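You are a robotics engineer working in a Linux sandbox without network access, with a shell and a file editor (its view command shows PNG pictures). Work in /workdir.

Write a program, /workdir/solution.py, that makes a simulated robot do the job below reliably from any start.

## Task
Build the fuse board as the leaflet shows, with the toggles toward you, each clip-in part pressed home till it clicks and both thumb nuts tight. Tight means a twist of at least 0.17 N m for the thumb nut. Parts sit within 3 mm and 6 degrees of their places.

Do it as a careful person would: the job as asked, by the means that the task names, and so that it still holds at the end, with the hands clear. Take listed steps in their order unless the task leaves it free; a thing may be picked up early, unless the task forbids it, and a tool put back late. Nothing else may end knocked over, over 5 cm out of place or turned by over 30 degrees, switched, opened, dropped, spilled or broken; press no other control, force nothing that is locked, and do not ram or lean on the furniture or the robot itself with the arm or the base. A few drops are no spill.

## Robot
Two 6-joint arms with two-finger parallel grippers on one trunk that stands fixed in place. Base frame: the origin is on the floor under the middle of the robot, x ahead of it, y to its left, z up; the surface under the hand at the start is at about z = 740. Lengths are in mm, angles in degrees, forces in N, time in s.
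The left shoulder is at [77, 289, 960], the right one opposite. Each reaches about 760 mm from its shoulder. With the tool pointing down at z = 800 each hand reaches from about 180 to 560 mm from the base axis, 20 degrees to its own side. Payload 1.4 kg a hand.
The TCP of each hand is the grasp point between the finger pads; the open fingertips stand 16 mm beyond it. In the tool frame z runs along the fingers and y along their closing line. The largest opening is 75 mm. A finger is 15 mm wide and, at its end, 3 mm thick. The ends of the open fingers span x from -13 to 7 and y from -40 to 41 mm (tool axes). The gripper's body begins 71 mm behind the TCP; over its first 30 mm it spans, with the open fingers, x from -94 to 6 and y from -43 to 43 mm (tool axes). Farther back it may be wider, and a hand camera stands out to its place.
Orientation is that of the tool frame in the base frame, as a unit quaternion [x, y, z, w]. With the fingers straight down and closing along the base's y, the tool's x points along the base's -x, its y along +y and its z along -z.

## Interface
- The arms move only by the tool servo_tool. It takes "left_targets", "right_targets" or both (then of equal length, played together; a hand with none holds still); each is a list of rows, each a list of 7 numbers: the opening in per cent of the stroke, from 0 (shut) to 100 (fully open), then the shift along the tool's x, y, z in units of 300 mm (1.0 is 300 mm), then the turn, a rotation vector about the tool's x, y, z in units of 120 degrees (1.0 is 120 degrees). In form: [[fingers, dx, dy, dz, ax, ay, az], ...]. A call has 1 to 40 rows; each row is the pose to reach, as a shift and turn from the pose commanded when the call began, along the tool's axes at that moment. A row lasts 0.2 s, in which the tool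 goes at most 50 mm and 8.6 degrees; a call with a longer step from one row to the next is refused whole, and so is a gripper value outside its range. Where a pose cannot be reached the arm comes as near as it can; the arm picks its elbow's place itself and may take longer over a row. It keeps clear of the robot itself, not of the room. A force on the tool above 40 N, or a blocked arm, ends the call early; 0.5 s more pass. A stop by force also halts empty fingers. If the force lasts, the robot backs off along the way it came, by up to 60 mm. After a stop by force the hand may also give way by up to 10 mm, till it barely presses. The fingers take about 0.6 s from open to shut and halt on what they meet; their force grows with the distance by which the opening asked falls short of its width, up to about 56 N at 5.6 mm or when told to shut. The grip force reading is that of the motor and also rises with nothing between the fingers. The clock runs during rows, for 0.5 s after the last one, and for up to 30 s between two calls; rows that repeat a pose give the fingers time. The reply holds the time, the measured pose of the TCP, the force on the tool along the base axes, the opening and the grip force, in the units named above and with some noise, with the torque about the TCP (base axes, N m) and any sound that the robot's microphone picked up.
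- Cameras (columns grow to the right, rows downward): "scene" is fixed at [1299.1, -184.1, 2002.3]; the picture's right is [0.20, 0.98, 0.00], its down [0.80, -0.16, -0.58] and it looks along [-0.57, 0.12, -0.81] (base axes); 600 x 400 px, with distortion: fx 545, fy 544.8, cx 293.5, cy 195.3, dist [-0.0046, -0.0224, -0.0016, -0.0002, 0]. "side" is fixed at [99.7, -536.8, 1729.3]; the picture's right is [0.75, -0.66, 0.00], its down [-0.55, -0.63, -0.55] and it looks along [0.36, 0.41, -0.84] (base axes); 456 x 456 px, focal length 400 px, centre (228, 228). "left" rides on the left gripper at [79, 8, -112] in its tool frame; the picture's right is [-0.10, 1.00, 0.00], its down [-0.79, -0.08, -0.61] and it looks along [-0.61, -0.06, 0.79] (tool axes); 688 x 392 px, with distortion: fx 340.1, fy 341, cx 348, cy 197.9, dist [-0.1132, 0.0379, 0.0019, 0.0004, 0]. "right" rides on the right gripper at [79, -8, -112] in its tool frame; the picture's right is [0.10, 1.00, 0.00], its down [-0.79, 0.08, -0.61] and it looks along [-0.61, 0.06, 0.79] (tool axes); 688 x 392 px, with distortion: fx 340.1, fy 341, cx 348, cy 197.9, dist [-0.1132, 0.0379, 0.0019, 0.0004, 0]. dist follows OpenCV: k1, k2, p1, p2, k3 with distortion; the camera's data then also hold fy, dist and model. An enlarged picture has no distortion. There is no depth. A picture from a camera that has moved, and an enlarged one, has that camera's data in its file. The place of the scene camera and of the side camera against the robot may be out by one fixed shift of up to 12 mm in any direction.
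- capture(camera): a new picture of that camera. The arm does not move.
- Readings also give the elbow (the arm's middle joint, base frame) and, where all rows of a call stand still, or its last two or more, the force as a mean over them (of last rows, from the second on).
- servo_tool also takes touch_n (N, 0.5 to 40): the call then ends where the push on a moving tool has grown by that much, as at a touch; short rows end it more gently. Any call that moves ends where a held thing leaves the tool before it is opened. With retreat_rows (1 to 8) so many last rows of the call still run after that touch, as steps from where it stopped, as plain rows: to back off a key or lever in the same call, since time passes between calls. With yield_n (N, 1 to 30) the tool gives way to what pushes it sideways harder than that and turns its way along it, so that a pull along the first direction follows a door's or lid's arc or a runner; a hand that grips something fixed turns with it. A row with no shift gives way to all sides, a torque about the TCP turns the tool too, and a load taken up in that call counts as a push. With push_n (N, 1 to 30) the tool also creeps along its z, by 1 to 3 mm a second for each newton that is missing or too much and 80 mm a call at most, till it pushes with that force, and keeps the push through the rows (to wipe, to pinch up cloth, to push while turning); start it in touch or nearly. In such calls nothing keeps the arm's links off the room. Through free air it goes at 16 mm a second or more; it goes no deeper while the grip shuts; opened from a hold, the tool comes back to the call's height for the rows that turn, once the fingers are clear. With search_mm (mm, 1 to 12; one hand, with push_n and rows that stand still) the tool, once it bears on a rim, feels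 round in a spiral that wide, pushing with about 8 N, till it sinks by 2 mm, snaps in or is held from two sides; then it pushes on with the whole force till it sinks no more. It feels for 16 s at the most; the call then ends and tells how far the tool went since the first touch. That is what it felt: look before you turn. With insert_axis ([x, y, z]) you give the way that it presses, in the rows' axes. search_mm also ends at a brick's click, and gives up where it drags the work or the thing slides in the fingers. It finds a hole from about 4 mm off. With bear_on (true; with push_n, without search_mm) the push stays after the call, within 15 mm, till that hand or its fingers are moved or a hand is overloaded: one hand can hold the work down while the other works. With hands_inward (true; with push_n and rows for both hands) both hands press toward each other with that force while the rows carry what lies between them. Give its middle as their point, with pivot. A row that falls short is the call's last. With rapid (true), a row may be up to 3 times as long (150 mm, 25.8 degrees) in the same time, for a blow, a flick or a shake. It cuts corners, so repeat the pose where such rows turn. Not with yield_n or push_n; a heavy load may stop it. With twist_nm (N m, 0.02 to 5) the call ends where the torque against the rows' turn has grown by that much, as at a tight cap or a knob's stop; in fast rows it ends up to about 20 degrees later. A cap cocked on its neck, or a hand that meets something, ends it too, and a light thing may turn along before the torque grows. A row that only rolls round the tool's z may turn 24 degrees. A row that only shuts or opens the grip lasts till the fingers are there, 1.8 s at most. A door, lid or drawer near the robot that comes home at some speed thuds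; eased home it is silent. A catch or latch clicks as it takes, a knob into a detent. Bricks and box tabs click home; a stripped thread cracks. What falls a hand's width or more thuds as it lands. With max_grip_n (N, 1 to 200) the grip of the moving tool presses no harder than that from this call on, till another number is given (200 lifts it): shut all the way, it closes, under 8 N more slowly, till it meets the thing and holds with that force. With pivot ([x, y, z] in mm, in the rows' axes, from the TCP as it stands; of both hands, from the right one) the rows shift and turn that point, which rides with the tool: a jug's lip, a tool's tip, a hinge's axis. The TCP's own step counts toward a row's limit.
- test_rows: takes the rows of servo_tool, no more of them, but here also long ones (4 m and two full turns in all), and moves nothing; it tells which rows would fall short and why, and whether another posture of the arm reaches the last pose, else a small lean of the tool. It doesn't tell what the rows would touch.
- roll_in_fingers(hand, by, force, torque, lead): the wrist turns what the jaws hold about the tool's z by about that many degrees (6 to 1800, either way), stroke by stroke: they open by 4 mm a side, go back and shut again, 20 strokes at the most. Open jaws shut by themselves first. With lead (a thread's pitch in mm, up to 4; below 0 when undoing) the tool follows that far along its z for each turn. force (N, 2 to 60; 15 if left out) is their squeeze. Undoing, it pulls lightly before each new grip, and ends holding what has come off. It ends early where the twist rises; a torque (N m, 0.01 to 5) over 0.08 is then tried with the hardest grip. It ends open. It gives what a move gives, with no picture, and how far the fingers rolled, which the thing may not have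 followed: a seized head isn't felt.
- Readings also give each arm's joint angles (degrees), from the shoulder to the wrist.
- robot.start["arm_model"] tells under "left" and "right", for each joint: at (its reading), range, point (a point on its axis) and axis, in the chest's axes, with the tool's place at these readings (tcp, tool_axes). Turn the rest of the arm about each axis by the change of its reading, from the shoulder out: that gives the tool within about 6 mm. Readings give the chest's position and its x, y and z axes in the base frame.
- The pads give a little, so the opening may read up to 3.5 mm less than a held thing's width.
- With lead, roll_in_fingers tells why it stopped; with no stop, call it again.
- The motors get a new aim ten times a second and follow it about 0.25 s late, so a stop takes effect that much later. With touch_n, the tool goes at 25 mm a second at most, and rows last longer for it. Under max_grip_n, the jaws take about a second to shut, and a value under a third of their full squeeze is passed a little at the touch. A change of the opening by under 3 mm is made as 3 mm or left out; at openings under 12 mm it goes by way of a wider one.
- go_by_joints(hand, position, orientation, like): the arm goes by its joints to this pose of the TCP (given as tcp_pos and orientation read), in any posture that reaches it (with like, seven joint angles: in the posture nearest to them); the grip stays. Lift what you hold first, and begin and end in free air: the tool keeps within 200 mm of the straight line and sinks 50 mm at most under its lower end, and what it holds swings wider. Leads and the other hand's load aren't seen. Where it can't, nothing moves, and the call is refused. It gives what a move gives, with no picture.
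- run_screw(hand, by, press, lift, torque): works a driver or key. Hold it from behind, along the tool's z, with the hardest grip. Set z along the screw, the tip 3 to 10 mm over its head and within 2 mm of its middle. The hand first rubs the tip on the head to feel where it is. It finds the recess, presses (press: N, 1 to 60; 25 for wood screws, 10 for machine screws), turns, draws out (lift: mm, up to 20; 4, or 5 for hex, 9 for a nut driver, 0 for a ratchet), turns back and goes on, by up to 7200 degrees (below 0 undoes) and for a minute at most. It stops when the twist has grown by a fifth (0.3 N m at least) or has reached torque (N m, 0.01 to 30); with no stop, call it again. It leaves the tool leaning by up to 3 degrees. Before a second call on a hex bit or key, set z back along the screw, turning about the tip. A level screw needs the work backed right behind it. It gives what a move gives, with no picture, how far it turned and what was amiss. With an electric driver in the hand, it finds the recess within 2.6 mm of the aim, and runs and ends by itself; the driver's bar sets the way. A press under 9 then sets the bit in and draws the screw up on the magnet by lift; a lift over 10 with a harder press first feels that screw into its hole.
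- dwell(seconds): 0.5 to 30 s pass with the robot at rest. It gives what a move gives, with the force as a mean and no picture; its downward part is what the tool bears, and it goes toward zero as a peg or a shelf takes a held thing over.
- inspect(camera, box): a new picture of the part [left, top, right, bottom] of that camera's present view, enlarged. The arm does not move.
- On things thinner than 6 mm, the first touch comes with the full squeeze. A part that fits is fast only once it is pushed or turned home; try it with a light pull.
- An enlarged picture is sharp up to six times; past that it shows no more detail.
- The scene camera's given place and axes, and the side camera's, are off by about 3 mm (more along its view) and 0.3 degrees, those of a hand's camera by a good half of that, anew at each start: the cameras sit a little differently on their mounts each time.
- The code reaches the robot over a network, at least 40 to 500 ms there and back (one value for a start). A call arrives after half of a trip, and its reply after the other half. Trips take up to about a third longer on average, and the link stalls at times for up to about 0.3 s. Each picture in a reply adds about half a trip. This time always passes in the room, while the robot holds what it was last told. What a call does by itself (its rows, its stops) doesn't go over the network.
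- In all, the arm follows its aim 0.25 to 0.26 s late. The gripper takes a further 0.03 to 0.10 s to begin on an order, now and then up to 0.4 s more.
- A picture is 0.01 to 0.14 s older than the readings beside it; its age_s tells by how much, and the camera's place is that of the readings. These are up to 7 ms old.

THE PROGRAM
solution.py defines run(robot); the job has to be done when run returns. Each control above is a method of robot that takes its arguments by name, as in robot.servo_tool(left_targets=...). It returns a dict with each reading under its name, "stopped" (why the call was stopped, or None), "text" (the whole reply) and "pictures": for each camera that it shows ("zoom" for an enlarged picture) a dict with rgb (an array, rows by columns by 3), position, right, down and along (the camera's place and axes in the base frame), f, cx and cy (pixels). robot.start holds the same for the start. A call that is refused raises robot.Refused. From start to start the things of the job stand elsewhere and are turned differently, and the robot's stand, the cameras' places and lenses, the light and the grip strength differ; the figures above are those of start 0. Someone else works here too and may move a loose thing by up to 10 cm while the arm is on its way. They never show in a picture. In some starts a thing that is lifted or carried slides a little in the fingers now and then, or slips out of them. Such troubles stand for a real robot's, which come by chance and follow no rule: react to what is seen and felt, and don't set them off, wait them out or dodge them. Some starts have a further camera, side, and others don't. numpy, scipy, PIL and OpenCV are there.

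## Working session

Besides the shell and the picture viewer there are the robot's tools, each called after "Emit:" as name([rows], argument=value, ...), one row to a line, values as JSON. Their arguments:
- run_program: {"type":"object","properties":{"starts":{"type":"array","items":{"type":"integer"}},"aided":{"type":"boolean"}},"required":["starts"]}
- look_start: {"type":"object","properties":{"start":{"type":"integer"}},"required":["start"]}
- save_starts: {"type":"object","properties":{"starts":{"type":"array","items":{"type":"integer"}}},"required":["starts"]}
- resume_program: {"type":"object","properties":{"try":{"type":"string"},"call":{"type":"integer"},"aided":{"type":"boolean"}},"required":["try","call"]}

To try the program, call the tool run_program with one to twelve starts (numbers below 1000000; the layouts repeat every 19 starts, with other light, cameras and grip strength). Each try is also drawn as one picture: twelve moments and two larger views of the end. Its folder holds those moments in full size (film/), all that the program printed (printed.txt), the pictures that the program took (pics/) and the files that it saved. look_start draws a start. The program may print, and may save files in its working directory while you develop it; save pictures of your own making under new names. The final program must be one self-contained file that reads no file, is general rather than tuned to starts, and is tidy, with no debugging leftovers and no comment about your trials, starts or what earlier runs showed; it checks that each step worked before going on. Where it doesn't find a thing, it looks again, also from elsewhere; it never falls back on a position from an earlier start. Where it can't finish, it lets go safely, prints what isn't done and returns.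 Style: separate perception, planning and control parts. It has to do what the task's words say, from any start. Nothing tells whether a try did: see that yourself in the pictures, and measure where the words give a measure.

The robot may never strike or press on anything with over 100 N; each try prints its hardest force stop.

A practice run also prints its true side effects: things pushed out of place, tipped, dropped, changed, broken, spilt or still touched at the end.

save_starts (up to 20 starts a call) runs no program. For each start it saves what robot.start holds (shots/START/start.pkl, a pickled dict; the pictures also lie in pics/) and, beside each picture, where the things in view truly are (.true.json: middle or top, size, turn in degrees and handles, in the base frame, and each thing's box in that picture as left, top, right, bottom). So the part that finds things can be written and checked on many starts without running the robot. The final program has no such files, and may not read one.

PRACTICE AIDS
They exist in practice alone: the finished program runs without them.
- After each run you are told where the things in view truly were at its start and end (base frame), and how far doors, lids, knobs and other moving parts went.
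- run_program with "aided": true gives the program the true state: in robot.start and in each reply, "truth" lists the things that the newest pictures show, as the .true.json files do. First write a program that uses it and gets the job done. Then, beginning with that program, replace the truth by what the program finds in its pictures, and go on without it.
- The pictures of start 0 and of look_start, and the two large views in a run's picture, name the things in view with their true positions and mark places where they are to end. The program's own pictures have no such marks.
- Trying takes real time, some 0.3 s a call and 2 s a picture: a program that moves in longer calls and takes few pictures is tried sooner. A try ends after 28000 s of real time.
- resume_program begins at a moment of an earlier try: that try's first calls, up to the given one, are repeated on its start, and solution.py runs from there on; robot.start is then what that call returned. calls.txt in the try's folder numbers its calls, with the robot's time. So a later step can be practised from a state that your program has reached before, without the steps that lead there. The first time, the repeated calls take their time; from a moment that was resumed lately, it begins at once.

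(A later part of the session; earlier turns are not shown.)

```bash
cd /workdir; ls; ls src dev runs; wc -l src/* dev/*.py
```

```text
__pycache__
dev
pics
runs
shots
solution.py
src
start0
dev:
a.png
ana10.py
ana11.py
ana12.py
ana13.py
ana14.py
ana15.py
ana17.py
ana18.py
ana6.pkl
ana6.py
ana6b.py
ana6c.py
ana8.py
ana9.py
b.png
base.py
blob.py
board.pkl
build.sh
c.png
col.py
conv.py
data
det.py
exp1.py
exp2.py
exp3.py
exp4.py
exp5.py
exp6.py
exp7.py
exp8.py
exp9.py
fitboard.py
fitfix.py
fitnut.py
fitparts.py
fric.py
hand.py
hooks.py
kin.py
lab.py
m.py
mont.py
par.sh
params.py
plan.py
rect.py
reg.py
resume.py
scenes0.png
scenes1.png
scenes2.png
scenes3.png
show.py
tools.py
trueboard.pkl
trueboard.py

runs:
002_start0
003_start0
004_start0
005_start0
006_start1
006_start10
006_start18
006_start2
007_start0
008_start0
009_start1
010_start0
011_start1
012_start0
012_start10
012_start14
012_start15
012_start17
012_start3
012_start4
012_start7
012_start8
012_start9
013_start0
014_start0
015_start0
016_start0
017_start0
018_start0
019_start0
020_start0
021_start0
022_start0
023_start0
024_start0

src:
10_geometry.py
20_models.py
30_vision.py
40_calibration.py
50_survey.py
60_planning.py
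70_control.py
75_eyes.py
80_job.py
90_hands.py
   204 src/10_geometry.py
   290 src/20_models.py
   214 src/30_vision.py
    83 src/40_calibration.py
   242 src/50_survey.py
   309 src/60_planning.py
   207 src/70_control.py
    49 src/75_eyes.py
   202 src/80_job.py
   126 src/90_hands.py
    23 dev/ana10.py
    24 dev/ana11.py
    23 dev/ana12.py
    25 dev/ana13.py
    17 dev/ana14.py
    26 dev/ana15.py
    12 dev/ana17.py
     8 dev/ana18.py
    35 dev/ana6.py
    41 dev/ana6b.py
    40 dev/ana6c.py
    17 dev/ana8.py
    36 dev/ana9.py
    32 dev/base.py
     3 dev/blob.py
    28 dev/col.py
    32 dev/conv.py
    30 dev/det.py
    37 dev/exp1.py
    42 dev/exp2.py
    40 dev/exp3.py
    23 dev/exp4.py
    22 dev/exp5.py
    15 dev/exp6.py
    31 dev/exp7.py
    52 dev/exp8.py
    67 dev/exp9.py
    19 dev/fitboard.py
    23 dev/fitfix.py
    18 dev/fitnut.py
    37 dev/fitparts.py
    16 dev/fric.py
    20 dev/hand.py
    79 dev/hooks.py
    37 dev/kin.py
    34 dev/lab.py
     9 dev/m.py
    13 dev/mont.py
    74 dev/params.py
    29 dev/plan.py
    15 dev/rect.py
    12 dev/reg.py
     6 dev/resume.py
    14 dev/show.py
    71 dev/tools.py
    23 dev/trueboard.py
  3256 total
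```

```bash
cd /workdir; cat src/10_geometry.py src/20_models.py
```

```text
import functools
import itertools
from dataclasses import dataclass, field

import cv2
import numpy as np
from scipy.spatial.transform import Rotation


class Trouble(Exception):
    """A step did not go as planned."""


class Lost(Trouble):
    """A part is not where it was thought to be."""

    def __init__(self, part, how):
        super().__init__(f'the {part.kind.name} {how}')
        self.part = part


# ======================================================================================
# Geometry. Lengths are in mm, angles in degrees, poses are 4 x 4 matrices.
# ======================================================================================

X, Y, Z = np.eye(3)


def turn_about(axis, angle):
    """Rotation about the axis with this index; an array of angles gives an array of rotations."""
    angle = np.radians(angle)
    i, j = (axis + 1) % 3, (axis + 2) % 3
    result = np.zeros(np.shape(angle) + (3, 3))
    result[..., axis, axis] = 1
    result[..., i, i] = result[..., j, j] = np.cos(angle)
    result[..., j, i], result[..., i, j] = np.sin(angle), -np.sin(angle)
    return result


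rot_x, rot_y, rot_z = (functools.partial(turn_about, axis) for axis in range(3))


def rotation(vector):
    return cv2.Rodrigues(np.radians(np.asarray(vector, float)))[0]


def rotation_vector(matrix):
    return Rotation.from_matrix(matrix).as_rotvec(degrees=True)


def pose(turn=np.eye(3), place=(0, 0, 0)):
    result = np.zeros(np.broadcast_shapes(np.shape(turn)[:-2], np.shape(place)[:-1]) + (4, 4))
    result[..., :3, :3], result[..., :3, 3], result[..., 3, 3] = turn, place, 1
    return result


def shift(*offset):
    return pose(place=np.ravel(offset))


def inverse(frame):
    back = np.swapaxes(frame[..., :3, :3], -1, -2)
    return pose(back, -(back @ frame[..., :3, 3:])[..., 0])


def apply(frame, points):
    turned = np.asarray(points, float) @ np.swapaxes(frame[..., :3, :3], -1, -2)
    return turned + (frame[:3, 3] if frame.ndim == 2 else frame[..., None, :3, 3])


def twist(step):
    """The small pose given by three shifts and a rotation vector."""
    return pose(rotation(step[3:]), step[:3])


def untwist(frame):
    return np.concatenate([frame[..., :3, 3], rotation_vector(frame[..., :3, :3])], -1)


def blend(first, second, share):
    return first @ twist(untwist(inverse(first) @ second) * share)


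def norm(vectors):
    return np.linalg.norm(vectors, axis=-1)


def unit(vectors):
    return vectors / np.maximum(norm(vectors), 1e-9)[..., None]


def heading(vector):
    return np.degrees(np.arctan2(vector[1], vector[0]))


def angle_between(first, second):
    return np.degrees(np.arccos(np.clip(unit(first) @ unit(second), -1, 1)))


class Solid:
    """A convex body between two parallel outlines with equally many corners."""

    def __init__(self, paint, bottom, top):
        count = len(bottom)
        self.paint = paint
        self.corners = np.vstack([bottom, top]).astype(float)
        self.centre = self.corners.mean(0)
        ring, after = np.arange(count), (np.arange(count) + 1) % count
        a, b, c = (self.corners[np.r_[i]] for i in ((ring, 0, count), (after, 1, count + 1), (ring + count, 2, count + 2)))
        normals = unit(np.cross(b - a, c - a))
        normals *= np.sign(np.sum(normals * (a - self.centre), 1))[:, None]
        self.planes = np.c_[normals, -np.sum(normals * a, 1)]
        self.ends = np.c_[np.r_[ring, ring + count, after], np.r_[after, after + count, after + count]]
        self.sides = normals[np.c_[np.r_[ring, ring, ring], np.r_[0 * ring + count, 0 * ring + count + 1, after]]]

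    def moved(self, frame):
        return Solid(self.paint, *np.split(apply(frame, self.corners), 2))

    def skin(self, spacing):
        """Points spread over the surface."""
        def between(first, second):
            return np.linspace(first, second, int(np.ceil(norm(second - first).max() / spacing)) + 1)

        rings = np.stack(np.split(self.corners, 2), 1)
        bottom, top = np.vstack([between(a, b)[:-1] for a, b in zip(rings, np.roll(rings, -1, 0))]).swapaxes(0, 1)
        sheets = between(bottom, top), between(bottom, bottom.mean(0)), between(top, top.mean(0))
        points = np.vstack([sheet.reshape(-1, 3) for sheet in sheets])
        return points[np.unique(np.round(points / spacing / .7), axis=0, return_index=True)[1]]


def prism(paint, outline, axis, low, high):
    """An outline in the other two axes, drawn out along one axis."""
    return Solid(paint, *(np.insert(np.array(outline, float), axis, end, axis=1) for end in (low, high)))


def box(paint, x, y, z):
    """A box; each extent is a pair of limits or half of a centred length."""
    (x0, x1), (y0, y1), (z0, z1) = ((-e, e) if np.isscalar(e) else e for e in (x, y, z))
    return prism(paint, [(x0, y0), (x1, y0), (x1, y1), (x0, y1)], 2, z0, z1)


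def disc(paint, x, y, radius, z, facets=20, top_radius=None):
    angles = np.arange(facets) * 2 * np.pi / facets
    return Solid(paint, *(np.c_[x + r * np.cos(angles), y + r * np.sin(angles), np.full(facets, height)]
                          for r, height in zip((radius, top_radius or radius), z)))


def collar(paint, x, y, profile, facets=14):
    """The solids made by sweeping a profile of radii and heights round an upright axis."""
    rims = [[(x + r * np.cos(a), y + r * np.sin(a), z) for r, z in profile] for a in np.linspace(0, 2 * np.pi, facets + 1)]
    return [Solid(paint, first, second) for first, second in zip(rims, rims[1:])]


def walls(paint, x, y, half_x, half_y, thickness, z):
    """The four walls of a rectangular frame."""
    return [wall for s in (-1, 1) for wall in (
        box(paint, (x - half_x, x + half_x), (y + s * half_y, y + s * (half_y - thickness)), z),
        box(paint, (x + s * half_x, x + s * (half_x - thickness)), (y - half_y, y + half_y), z))]


class Shape:
    """A rigid thing made of painted convex solids."""

    def __init__(self, solids):
        self.solids = solids
        self.paints = np.array([s.paint for s in solids])
        self.centres = np.array([s.centre for s in solids])
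        self.radii = np.array([norm(s.corners - s.centre).max() for s in solids])
        self.planes = np.tile([0, 0, 0, -1e6], (len(solids), max(len(s.planes) for s in solids), 1))
        for index, solid in enumerate(solids):
            self.planes[index, :len(solid.planes)] = solid.planes
        self.corners = np.vstack([s.corners for s in solids])
        starts = np.cumsum([0] + [len(s.corners) for s in solids])
        self.ends = np.vstack([s.ends + start for s, start in zip(solids, starts)])
        self.sides = np.vstack([s.sides for s in solids])
        self.low, self.high = self.corners.min(0), self.corners.max(0)
        self.middle = (self.low + self.high) / 2
        self.radius = norm(self.corners - self.middle).max()

    def skin(self, spacing):
        return np.vstack([solid.skin(spacing) for solid in self.solids])

    def gaps(self, points, limit):
        """How far points lie outside, up to a limit; below zero inside."""
        result = np.full(len(points), float(limit))
        near = np.nonzero(np.all((points > self.low - limit) & (points < self.high + limit), 1))[0]
        close = np.c_[points[near], np.ones(len(near))].T
        result[near] = functools.reduce(np.minimum, ((solid.planes @ close).max(0) for solid in self.solids), limit)
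        return result

    def trace(self, eye, rays):
        """Distance, paint and surface normal where unit rays from the eye first hit."""
        distance, paint, normal = np.full(len(rays), np.inf), np.zeros(len(rays), int), np.zeros((len(rays), 3))
        offsets = self.centres - eye
        ray, solid = np.nonzero(norm(offsets) ** 2 - (rays @ offsets.T) ** 2 < self.radii ** 2)
        slope = np.einsum('nkc,nc->nk', self.planes[solid, :, :3], rays[ray]) + 1e-12
        reach = -(self.planes @ np.r_[eye, 1])[solid] / slope
        entries = np.where(slope < 0, reach, -np.inf)
        entry, face = entries.max(1), entries.argmax(1)
        hits = np.nonzero((entry < np.where(slope > 0, reach, np.inf).min(1)) & (entry > 0))[0]
        hits = hits[np.argsort(-entry[hits])]
        distance[ray[hits]], paint[ray[hits]] = entry[hits], self.paints[solid[hits]]
        normal[ray[hits]] = self.planes[solid[hits], face[hits], :3]
        return distance, paint, normal


# ======================================================================================
# Models: the robot's arms and hands
# ======================================================================================

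TABLE = 740
SIDES = {'left': 1, 'right': -1}
JOINT_LIMITS = np.array([[-148, 173], [-88, 118], [24, 175], [-88, 88], [2, 178], [-118, 118]], float)
JOINT_AXES = (2, 1, 1, 1, 0, 2)
JOINT_STIFFNESS = np.array([80, 80, 80, 10, 10, 10]) * 1000 * np.pi / 180       # N mm per degree
LINKS = ((20, 0, 0), (0, 0, 264), (-60, 0, 245), (0, 0, 74), (0, 0, 35.3), (44, 0, 131))
STROKE = 75
FINGERTIP = 16
FINGER_SECTIONS = ((16, -6.5, 3), (0, -20, 5.5), (-20, -37, 10), (-40, -57, 18), (-54, -94, 24), (-62, -94, 25))
CAMERA_MOUNTS = {side: pose(rot_z(-174.4 * side) @ rot_y(37.71) @ rot_z(-90), (79, 7.85 * side, -111.93)) for side in (1, -1)}

(WOOD, WHITE, DARK, STEEL, BRASS, SLATE, GREY, CLEAR, RED, BLUE, GREEN, ORANGE, PURPLE, YELLOW) = range(14)
# Each paint's red, green and blue, and how much its brightness, saturation and hue vary.
PALETTE, PAINT_SPREADS = np.split(np.array([
    (1.1, .92, .7, .22, .07, .035), (1.46, 1.4, 1.3, .22, .07, .035), (.26, .26, .26, .27, .08, .05),
    (.81, .83, .8, .25, .07, .045), (.89, .64, .26, .3, .17, .06), (.67, .68, .68, .13, .05, .035),
    (1.06, 1.03, 1, .15, .05, .035), (1.02, .98, .92, .1, .05, .035), (1.09, .33, .3, .3, .32, .1),
    (.36, .6, 1.04, .22, .22, .08), (.44, .9, .53, .22, .26, .09), (1.63, .76, .33, .22, .3, .11),
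    (.75, .51, .96, .2, .18, .08), (1.79, 1.37, .35, .22, .42, .07)], np.float32), 2, 1)


def joint_signs(side):
    return np.array([-side, 1, 1, 1, -side, -side])


def arm_frames(side, joints):
    """The frames of the six joints and of the tool, for one posture or an array of them."""
    angles = (np.asarray(joints) - [0, 0, 0, 0, 90, 0]) * joint_signs(side)
    frames = [pose(rot_z(angles[..., 0]), (60, 300 * side, 960))]
    for index in range(1, 6):
        frames.append(frames[-1] @ pose(turn_about(JOINT_AXES[index], angles[..., index]), LINKS[index - 1]))
    return np.stack(frames + [frames[-1] @ shift(LINKS[5])], -3)


def tool_pose(side, joints):
    return arm_frames(side, joints)[..., 6, :, :]


def solve_joints(side, tools):
    """The elbow-up postures for tool poses; not a number where they are too far away."""
    turn = tools[..., :3, :3]
    wrist = tools[..., :3, 3] - turn @ np.add(LINKS[4], LINKS[5]) - [60, 300 * side, 960]
    azimuth = np.degrees(np.arctan2(wrist[..., 1], wrist[..., 0]))
    local = rot_z(-azimuth) @ turn
    swing = np.degrees(np.arcsin(np.clip(-local[..., 1, 2], -1, 1)))
    pitch = np.arctan2(local[..., 0, 2], local[..., 2, 2]) % (2 * np.pi)
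    roll = np.degrees(np.arctan2(local[..., 1, 0], local[..., 1, 1]))
    out = norm(wrist[..., :2]) - LINKS[0][0] - LINKS[3][2] * np.sin(pitch)
    up = wrist[..., 2] - LINKS[3][2] * np.cos(pitch)
    upper, lower = norm(LINKS[1]), norm(LINKS[2])
    cosine = (out ** 2 + up ** 2 - upper ** 2 - lower ** 2) / (2 * upper * lower)
    bend = np.arccos(np.where(np.abs(cosine) <= 1, cosine, np.nan))
    shoulder = np.degrees(np.arctan2(out, up) - np.arctan2(lower * np.sin(bend), upper + lower * np.cos(bend)))
    elbow = np.degrees(bend + np.arctan2(-LINKS[2][0], LINKS[2][2]))
    return np.stack([-side * azimuth, shoulder, elbow, np.degrees(pitch) - shoulder - elbow,
                     90 - side * swing, -side * roll], -1)


def jacobian(side, joints, point):
    """Shift of a point that rides with the tool, and the tool's turn, per degree of each joint."""
    frames = arm_frames(side, joints)[:6]
    axes = frames[range(6), :3, JOINT_AXES] * joint_signs(side)[:, None]
    return np.c_[np.radians(np.cross(axes, point - frames[:, :3, 3])), axes].T


def pointing_down(yaw=0, lean=0, swing=0):
    """A tool orientation whose camera looks toward the yaw, with the fingers leaning that way and sideways."""
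    return rot_z(yaw) @ rot_y(180 - np.asarray(lean)) @ rot_x(swing)


def finger_solids(side, opening, grow=0):
    rings = [[(x, side * (opening / 2 + y), z + grow) for x, y in (
        (back - grow, -grow), (6 + grow, -grow), (6 + grow, thickness + grow), (back - grow, thickness + grow))]
        for z, back, thickness in FINGER_SECTIONS]
    return [Solid(DARK, first, second) for first, second in zip(rings, rings[1:])]


PALM = [box(DARK, (-94, 8), 46, (-92, -62)), disc(DARK, -44, 0, 31, (-190, -92), 8),
        box(DARK, (-20, 76), 20, (-128, -116))]
CAMERA_BODY = box(DARK, (70, 98), 21, (-133, -104))


@functools.cache
def hand_shape(opening):
    return Shape(finger_solids(1, opening) + finger_solids(-1, opening) + PALM + [CAMERA_BODY])


@functools.cache
def hand_in_view(opening):
    """What of its own hand a camera sees, slightly enlarged."""
    return Shape(finger_solids(1, opening, 1) + finger_solids(-1, opening, 1) + [box(DARK, (-94, 14), 62, (-92, -58))])


def hand_skin():
    """Points on the shut hand, the side to which each opens, and the extra room that each needs."""
    finger = np.vstack([s.skin(spacing) for s, spacing in zip(finger_solids(1, 0), (4.5, 8, 14, 22, 28))])
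    body = Shape(PALM + [CAMERA_BODY]).skin(28)
    points = np.vstack([finger, finger * [1, -1, 1], body])
    sides = np.repeat([1, -1, 0], [len(finger), len(finger), len(body)])
    return points, sides, np.clip(-points[:, 2] * .08, 0, 7)


HAND_POINTS, HAND_SIDES, HAND_ROOM = hand_skin()


def hand_points(tools, openings):
    local = HAND_POINTS + np.multiply.outer(np.multiply.outer(openings, HAND_SIDES / 2), Y)
    return apply(tools, local)


LINK_SHAPES = [(index, Shape([solid])) for index, solid in (
    (0, box(DARK, (-50, 70), 50, (-70, 55))), (1, box(DARK, 40, 42, (50, 300))),
    (2, box(DARK, (-95, 30), 40, (-30, 100))), (2, box(DARK, (-95, -25), 38, (100, 275))),
    (3, box(DARK, 38, 45, (-35, 45))), (3, box(DARK, (-100, 38), 34, (42, 106))))]
LINK_POINTS = [(index, shape.skin(40)) for index, shape in LINK_SHAPES[1:]]
TRUNK = Shape([box(DARK, (-200, 172), 455, (700, 890)), box(DARK, (-100, 60), 50, (890, 1700))])


# ======================================================================================
# Models: the board and its parts. The board's x runs to the robot's right and its y away
# from the robot; a part's origin is the middle of its underside as it sits on the board.
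# ======================================================================================

STUDS = ((-112, -64), (112, 64))
GROMMET_HOLES = ((-60, 68), (0, 68), (60, 68))
SOCKETS = {BLUE: (-46, -72), GREEN: (50, -72)}
PLATE, RAIL_SEAT, HOOD_TOP, STUD_TOP = 17, 18.55, 67, 76.5


def board_shape():
    solids = [box(WOOD, 152, 108, (0, 12)), box(WHITE, 135, 94.8, (12, PLATE)), box(STEEL, 108.3, 17.5, (22.25, 24.55))]
    solids += walls(WHITE, 0, 0, 131, 91, 2, (PLATE, 22.7))
    solids += [box(WHITE, (s * 101.3, s * 108.8), 16, (PLATE, 30.5)) for s in (-1, 1)]
    solids += [disc(STEEL, s * 143.1, t * 99.1, 4.5, (12, 12.6), 12) for s in (-1, 1) for t in (-1, 1)]
    for paint, place in SOCKETS.items():
        solids += walls(paint, *place, 43.55, 10.5, 2.8, (PLATE, 20.75))
    for place in STUDS:
        solids += [disc(WHITE, *place, 8.1, (PLATE, 62.3)), disc(WHITE, *place, 8.1, (62.3, 63.7), top_radius=6.8),
                   disc(STEEL, *place, 2.9, (62.3, STUD_TOP), 12)]
    for place in GROMMET_HOLES:
        solids += collar(WHITE, *place, [(10.7, PLATE), (14.9, PLATE), (14.9, 22.75), (11.9, 22.75), (10.7, 20.8)])
        solids += [disc(DARK, *place, 11, (PLATE, PLATE + .1))]
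    return Shape(solids)


BOARD = board_shape()
BOARD_HULL = Shape([box(WOOD, 152, 108, (0, 12)), box(WHITE, 135, 95, (12, 21)), box(STEEL, 108, 17.5, (20, 24.5)),
                    box(WHITE, 75, (53, 83), (20, 22.8)), *walls(WHITE, 0, 0, 131, 91, 2, (20, 22.7))]
                   + [box(WHITE, (s * 101.3, s * 108.8), 16, (20, 30.5)) for s in (-1, 1)]
                   + [disc(WHITE, *place, 8.7, (20, STUD_TOP), 8) for place in STUDS])


def rail_feet(paint, half_width, half_length, taper):
    def outline(side, half, inner, z):
        return [(-half, side * inner, z), (half, side * inner, z), (half, side * half_length, z), (-half, side * half_length, z)]

    levels = ((half_width - taper, 20.2, 0), (half_width - .6 * taper, 17.8, 2.4), (half_width, 17.8, 6))
    return [Solid(paint, outline(side, *low), outline(side, *high)) for side in (-1, 1) for low, high in zip(levels, levels[1:])]


@dataclass(frozen=True)
class Faces:
    """Two parallel faces to grip: their centre, the way across, their distance and their half sizes."""
    centre: tuple
    across: np.ndarray
    width: float
    along: np.ndarray
    half: tuple


@dataclass(eq=False)
class Kind:
    """A sort of part: its telling paint, how it looks, what room it takes, how it can lie and where it can be held."""
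    name: str
    key: int
    shape: Shape
    hull: Shape
    faces: list
    rests: list
    twins: tuple = (0,)
    squeeze: float = 200

    def __post_init__(self):
        self.twins = pose(rot_z(self.twins))
        self.skin = self.hull.skin(max(6, self.hull.radius / 8))
        self.key_points = np.vstack([solid.skin(max(2, self.hull.radius / 20)) for solid in self.shape.solids if solid.paint == self.key])
        self.round = len(self.twins) > 2
        self.rests = [self.resting(turn) for turn in self.rests]

    def resting(self, turn):
        """The pose with this turn whose lowest point is at zero, with its middle over the origin."""
        middle = turn @ self.shape.middle
        return pose(turn, (-middle[0], -middle[1], -(self.shape.corners @ turn[2]).min()))


UPRIGHT = np.eye(3)
ON_FLANK = [rot_y(90), rot_y(-90)]
ALL_ROUND = range(0, 360, 15)


def module(name, paint, poles):
    half = 8.9 * poles
    body = [box(WHITE, half, 42, (6, 43.7)), box(WHITE, half, 22.5, (43.7, 65.5))]
    solids = body + rail_feet(WHITE, half, 42, 1.5) + [
        box(paint, half - 1, (-20.5, -.8), (65.5, 65.7)),
        prism(paint, [(-17, 65.5), (-6.2, 65.5), (-14, 72.8), (-17.9, 71.3)], 0, 3 - half, half - 3)]
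    for side, x in itertools.product((-1, 1), (0,) if poles == 1 else (-9, 9)):
        solids += [disc(DARK, x, side * 33, 3.6, (43.7, 43.8), 14), disc(STEEL, x, side * 33, 2.7, (43.7, 43.9), 14),
                   box(DARK, (x - 4, x + 4), (side * 42, side * 42.1), (17.6, 27.9))]
    hull = [box(WHITE, half, (s * 17.8, s * 42), (0, 6)) for s in (-1, 1)] + body
    hull += [box(paint, half - 3, (-18, -6), (65.5, 73))]
    faces = [Faces((0, 0, 54.6), Y, 45, X, (half, 10.9)), Faces((0, 0, 48), X, 2 * half, Y, (22.5, 17.5)),
             Faces((0, 0, 25), X, 2 * half, Y, (42, 18.5))]
    faces += [Faces((0, s * 32, 21.85), Z, 43.7, X, (half - 1, 9.5)) for s in (-1, 1)]
    return Kind(name, paint, Shape(solids), Shape(hull), faces, [UPRIGHT, *ON_FLANK])


def end_stop():
    body = box(SLATE, 4.9, 24, (6, 36))
    hull = [body] + [box(SLATE, 4.9, (s * 17.8, s * 24), (0, 6)) for s in (-1, 1)]
    faces = [Faces((0, 0, 19), Y, 48, Z, (17, 4.9)), Faces((0, 0, 21), X, 9.8, Y, (24, 15)), Faces((0, 0, 21), Z, 30, Y, (16, 4.9))]
    return Kind('end stop', SLATE, Shape([body] + rail_feet(SLATE, 4.9, 24, .3)), Shape(hull), faces, [UPRIGHT, ON_FLANK[0]], (0, 180))


def terminal_bar(name, paint):
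    hull = [box(paint, 40, 7, (0, 16)), box(BRASS, 34.7, 4.45, (16, 23.3))]
    holes = [box(DARK, (k * 9.4 - 1.9, k * 9.4 + 1.9), 4.55, (17.5, 21.4)) for k in range(-3, 4)]
    screws = [disc(STEEL, k * 9.4, 0, 2.5, (23.3, 24), 8) for k in range(-3, 4)]
    faces = [Faces((0, 0, 8), Y, 14, X, (40, 8)), Faces((0, 0, 11.8), Z, 23.6, X, (34.7, 5))]
    return Kind(name, paint, Shape(hull + holes + screws), Shape(hull), faces, [UPRIGHT, rot_x(90)], (0, 180))


def round_faces(radius, low, high):
    return [Faces((0, 0, (low + high) / 2), Y, 2 * radius, X, (3, (high - low) / 2))]


def grommet():
    solids = [disc(DARK, 0, 0, r, z) for r, z in ((10, (0, 6)), (14, (6, 15.8)), (10.2, (15.8, 19)), (7, (19, 22)), (4, (22, 25)))]
    hull = [disc(DARK, 0, 0, r, z, 12) for r, z in ((10, (0, 6)), (14, (6, 16)), (9, (16, 25)))]
    return Kind('grommet', DARK, Shape(solids), Shape(hull), round_faces(14, 6, 16), [UPRIGHT], ALL_ROUND)


def thumb_nut():
    solids = [disc(BRASS, 0, 0, 12.1, (0, 12)), disc(DARK, 0, 0, 3.25, (-.1, 12.1), 12)]
    return Kind('thumb nut', BRASS, Shape(solids), Shape([disc(BRASS, 0, 0, 12, (0, 12), 12)]), round_faces(12, 0, 12), [UPRIGHT], ALL_ROUND)


def hood():
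    top = (47.5, 50)
    handles = [box(GREY, 49.5, (s * 56.7, s * 69.4), (50, 64)) for s in (-1, 1)]
    solids = walls(WHITE, 0, 0, 135, 95, 2.5, (0, 50)) + handles + [disc(DARK, *place, 3.8, (50, 50.1), 14) for place in STUDS]
    solids += [plate for s in (-1, 1) for plate in (box(WHITE, 135, (s * 23, s * 95), top), box(WHITE, (s * 90.5, s * 135), 95, top))]
    faces = [Faces((0, s * 63.05, 57), Y, 12.7, X, (49.5, 7)) for s in (-1, 1)]
    return Kind('hood', GREY, Shape(solids), Shape([box(WHITE, 135, 95, (0, 50))] + handles), faces, [UPRIGHT], (0, 180))


def clear_cover():
    shape = Shape([box(CLEAR, 92.5, 25.7, (0, 28.5))])
    return Kind('clear cover', CLEAR, shape, shape, [Faces((0, 0, 14), Y, 51.4, X, (92, 14))], [UPRIGHT], (0, 180), 20)


def leaflet():
    """The leaflet on its stand; the origin is the middle of its lower edge."""
    shape = Shape([box(WHITE, 210, (0, 4), (0, 299)).moved(pose(rot_x(-25))), box(WHITE, 210, (0, 180), (0, 3))])
    hull = Shape([prism(WHITE, [(-6, 0), (122, 278), (135, 278), (186, 0)], 0, -216, 216)])
    return Kind('leaflet', WHITE, shape, hull, [], [UPRIGHT])


LEAFLET = leaflet()
BLUE_BAR, GREEN_BAR = terminal_bar('blue terminal bar', BLUE), terminal_bar('green terminal bar', GREEN)
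RED_SWITCH, BLUE_SWITCH = module('red main switch', RED, 2), module('blue safety switch', BLUE, 2)
GREEN_BREAKER, ORANGE_BREAKER, BLACK_BREAKER, PURPLE_BREAKER, YELLOW_BREAKER = (
    module(f'{name} breaker', paint, 1) for name, paint in
    (('green', GREEN), ('orange', ORANGE), ('black', DARK), ('purple', PURPLE), ('yellow', YELLOW)))
END_STOP, GROMMET, NUT, HOOD, COVER = end_stop(), grommet(), thumb_nut(), hood(), clear_cover()

# The leaflet's steps in their order: each part and its seat on the board.
RAIL_ROW = ((END_STOP, -95), (RED_SWITCH, -72), (BLUE_SWITCH, -36), (GREEN_BREAKER, -9), (ORANGE_BREAKER, 9),
            (BLACK_BREAKER, 27), (BLACK_BREAKER, 45), (PURPLE_BREAKER, 63), (YELLOW_BREAKER, 81), (END_STOP, 95))
ASSEMBLY = ([(BLUE_BAR, shift(*SOCKETS[BLUE], PLATE)), (GREEN_BAR, shift(*SOCKETS[GREEN], PLATE))]
            + [(GROMMET, shift(*place, PLATE)) for place in GROMMET_HOLES]
            + [(kind, shift(x, 0, RAIL_SEAT)) for kind, x in RAIL_ROW]
            + [(HOOD, shift(0, 0, PLATE))] + [(NUT, shift(*place, HOOD_TOP)) for place in STUDS]
            + [(COVER, shift(0, 0, HOOD_TOP))])
```

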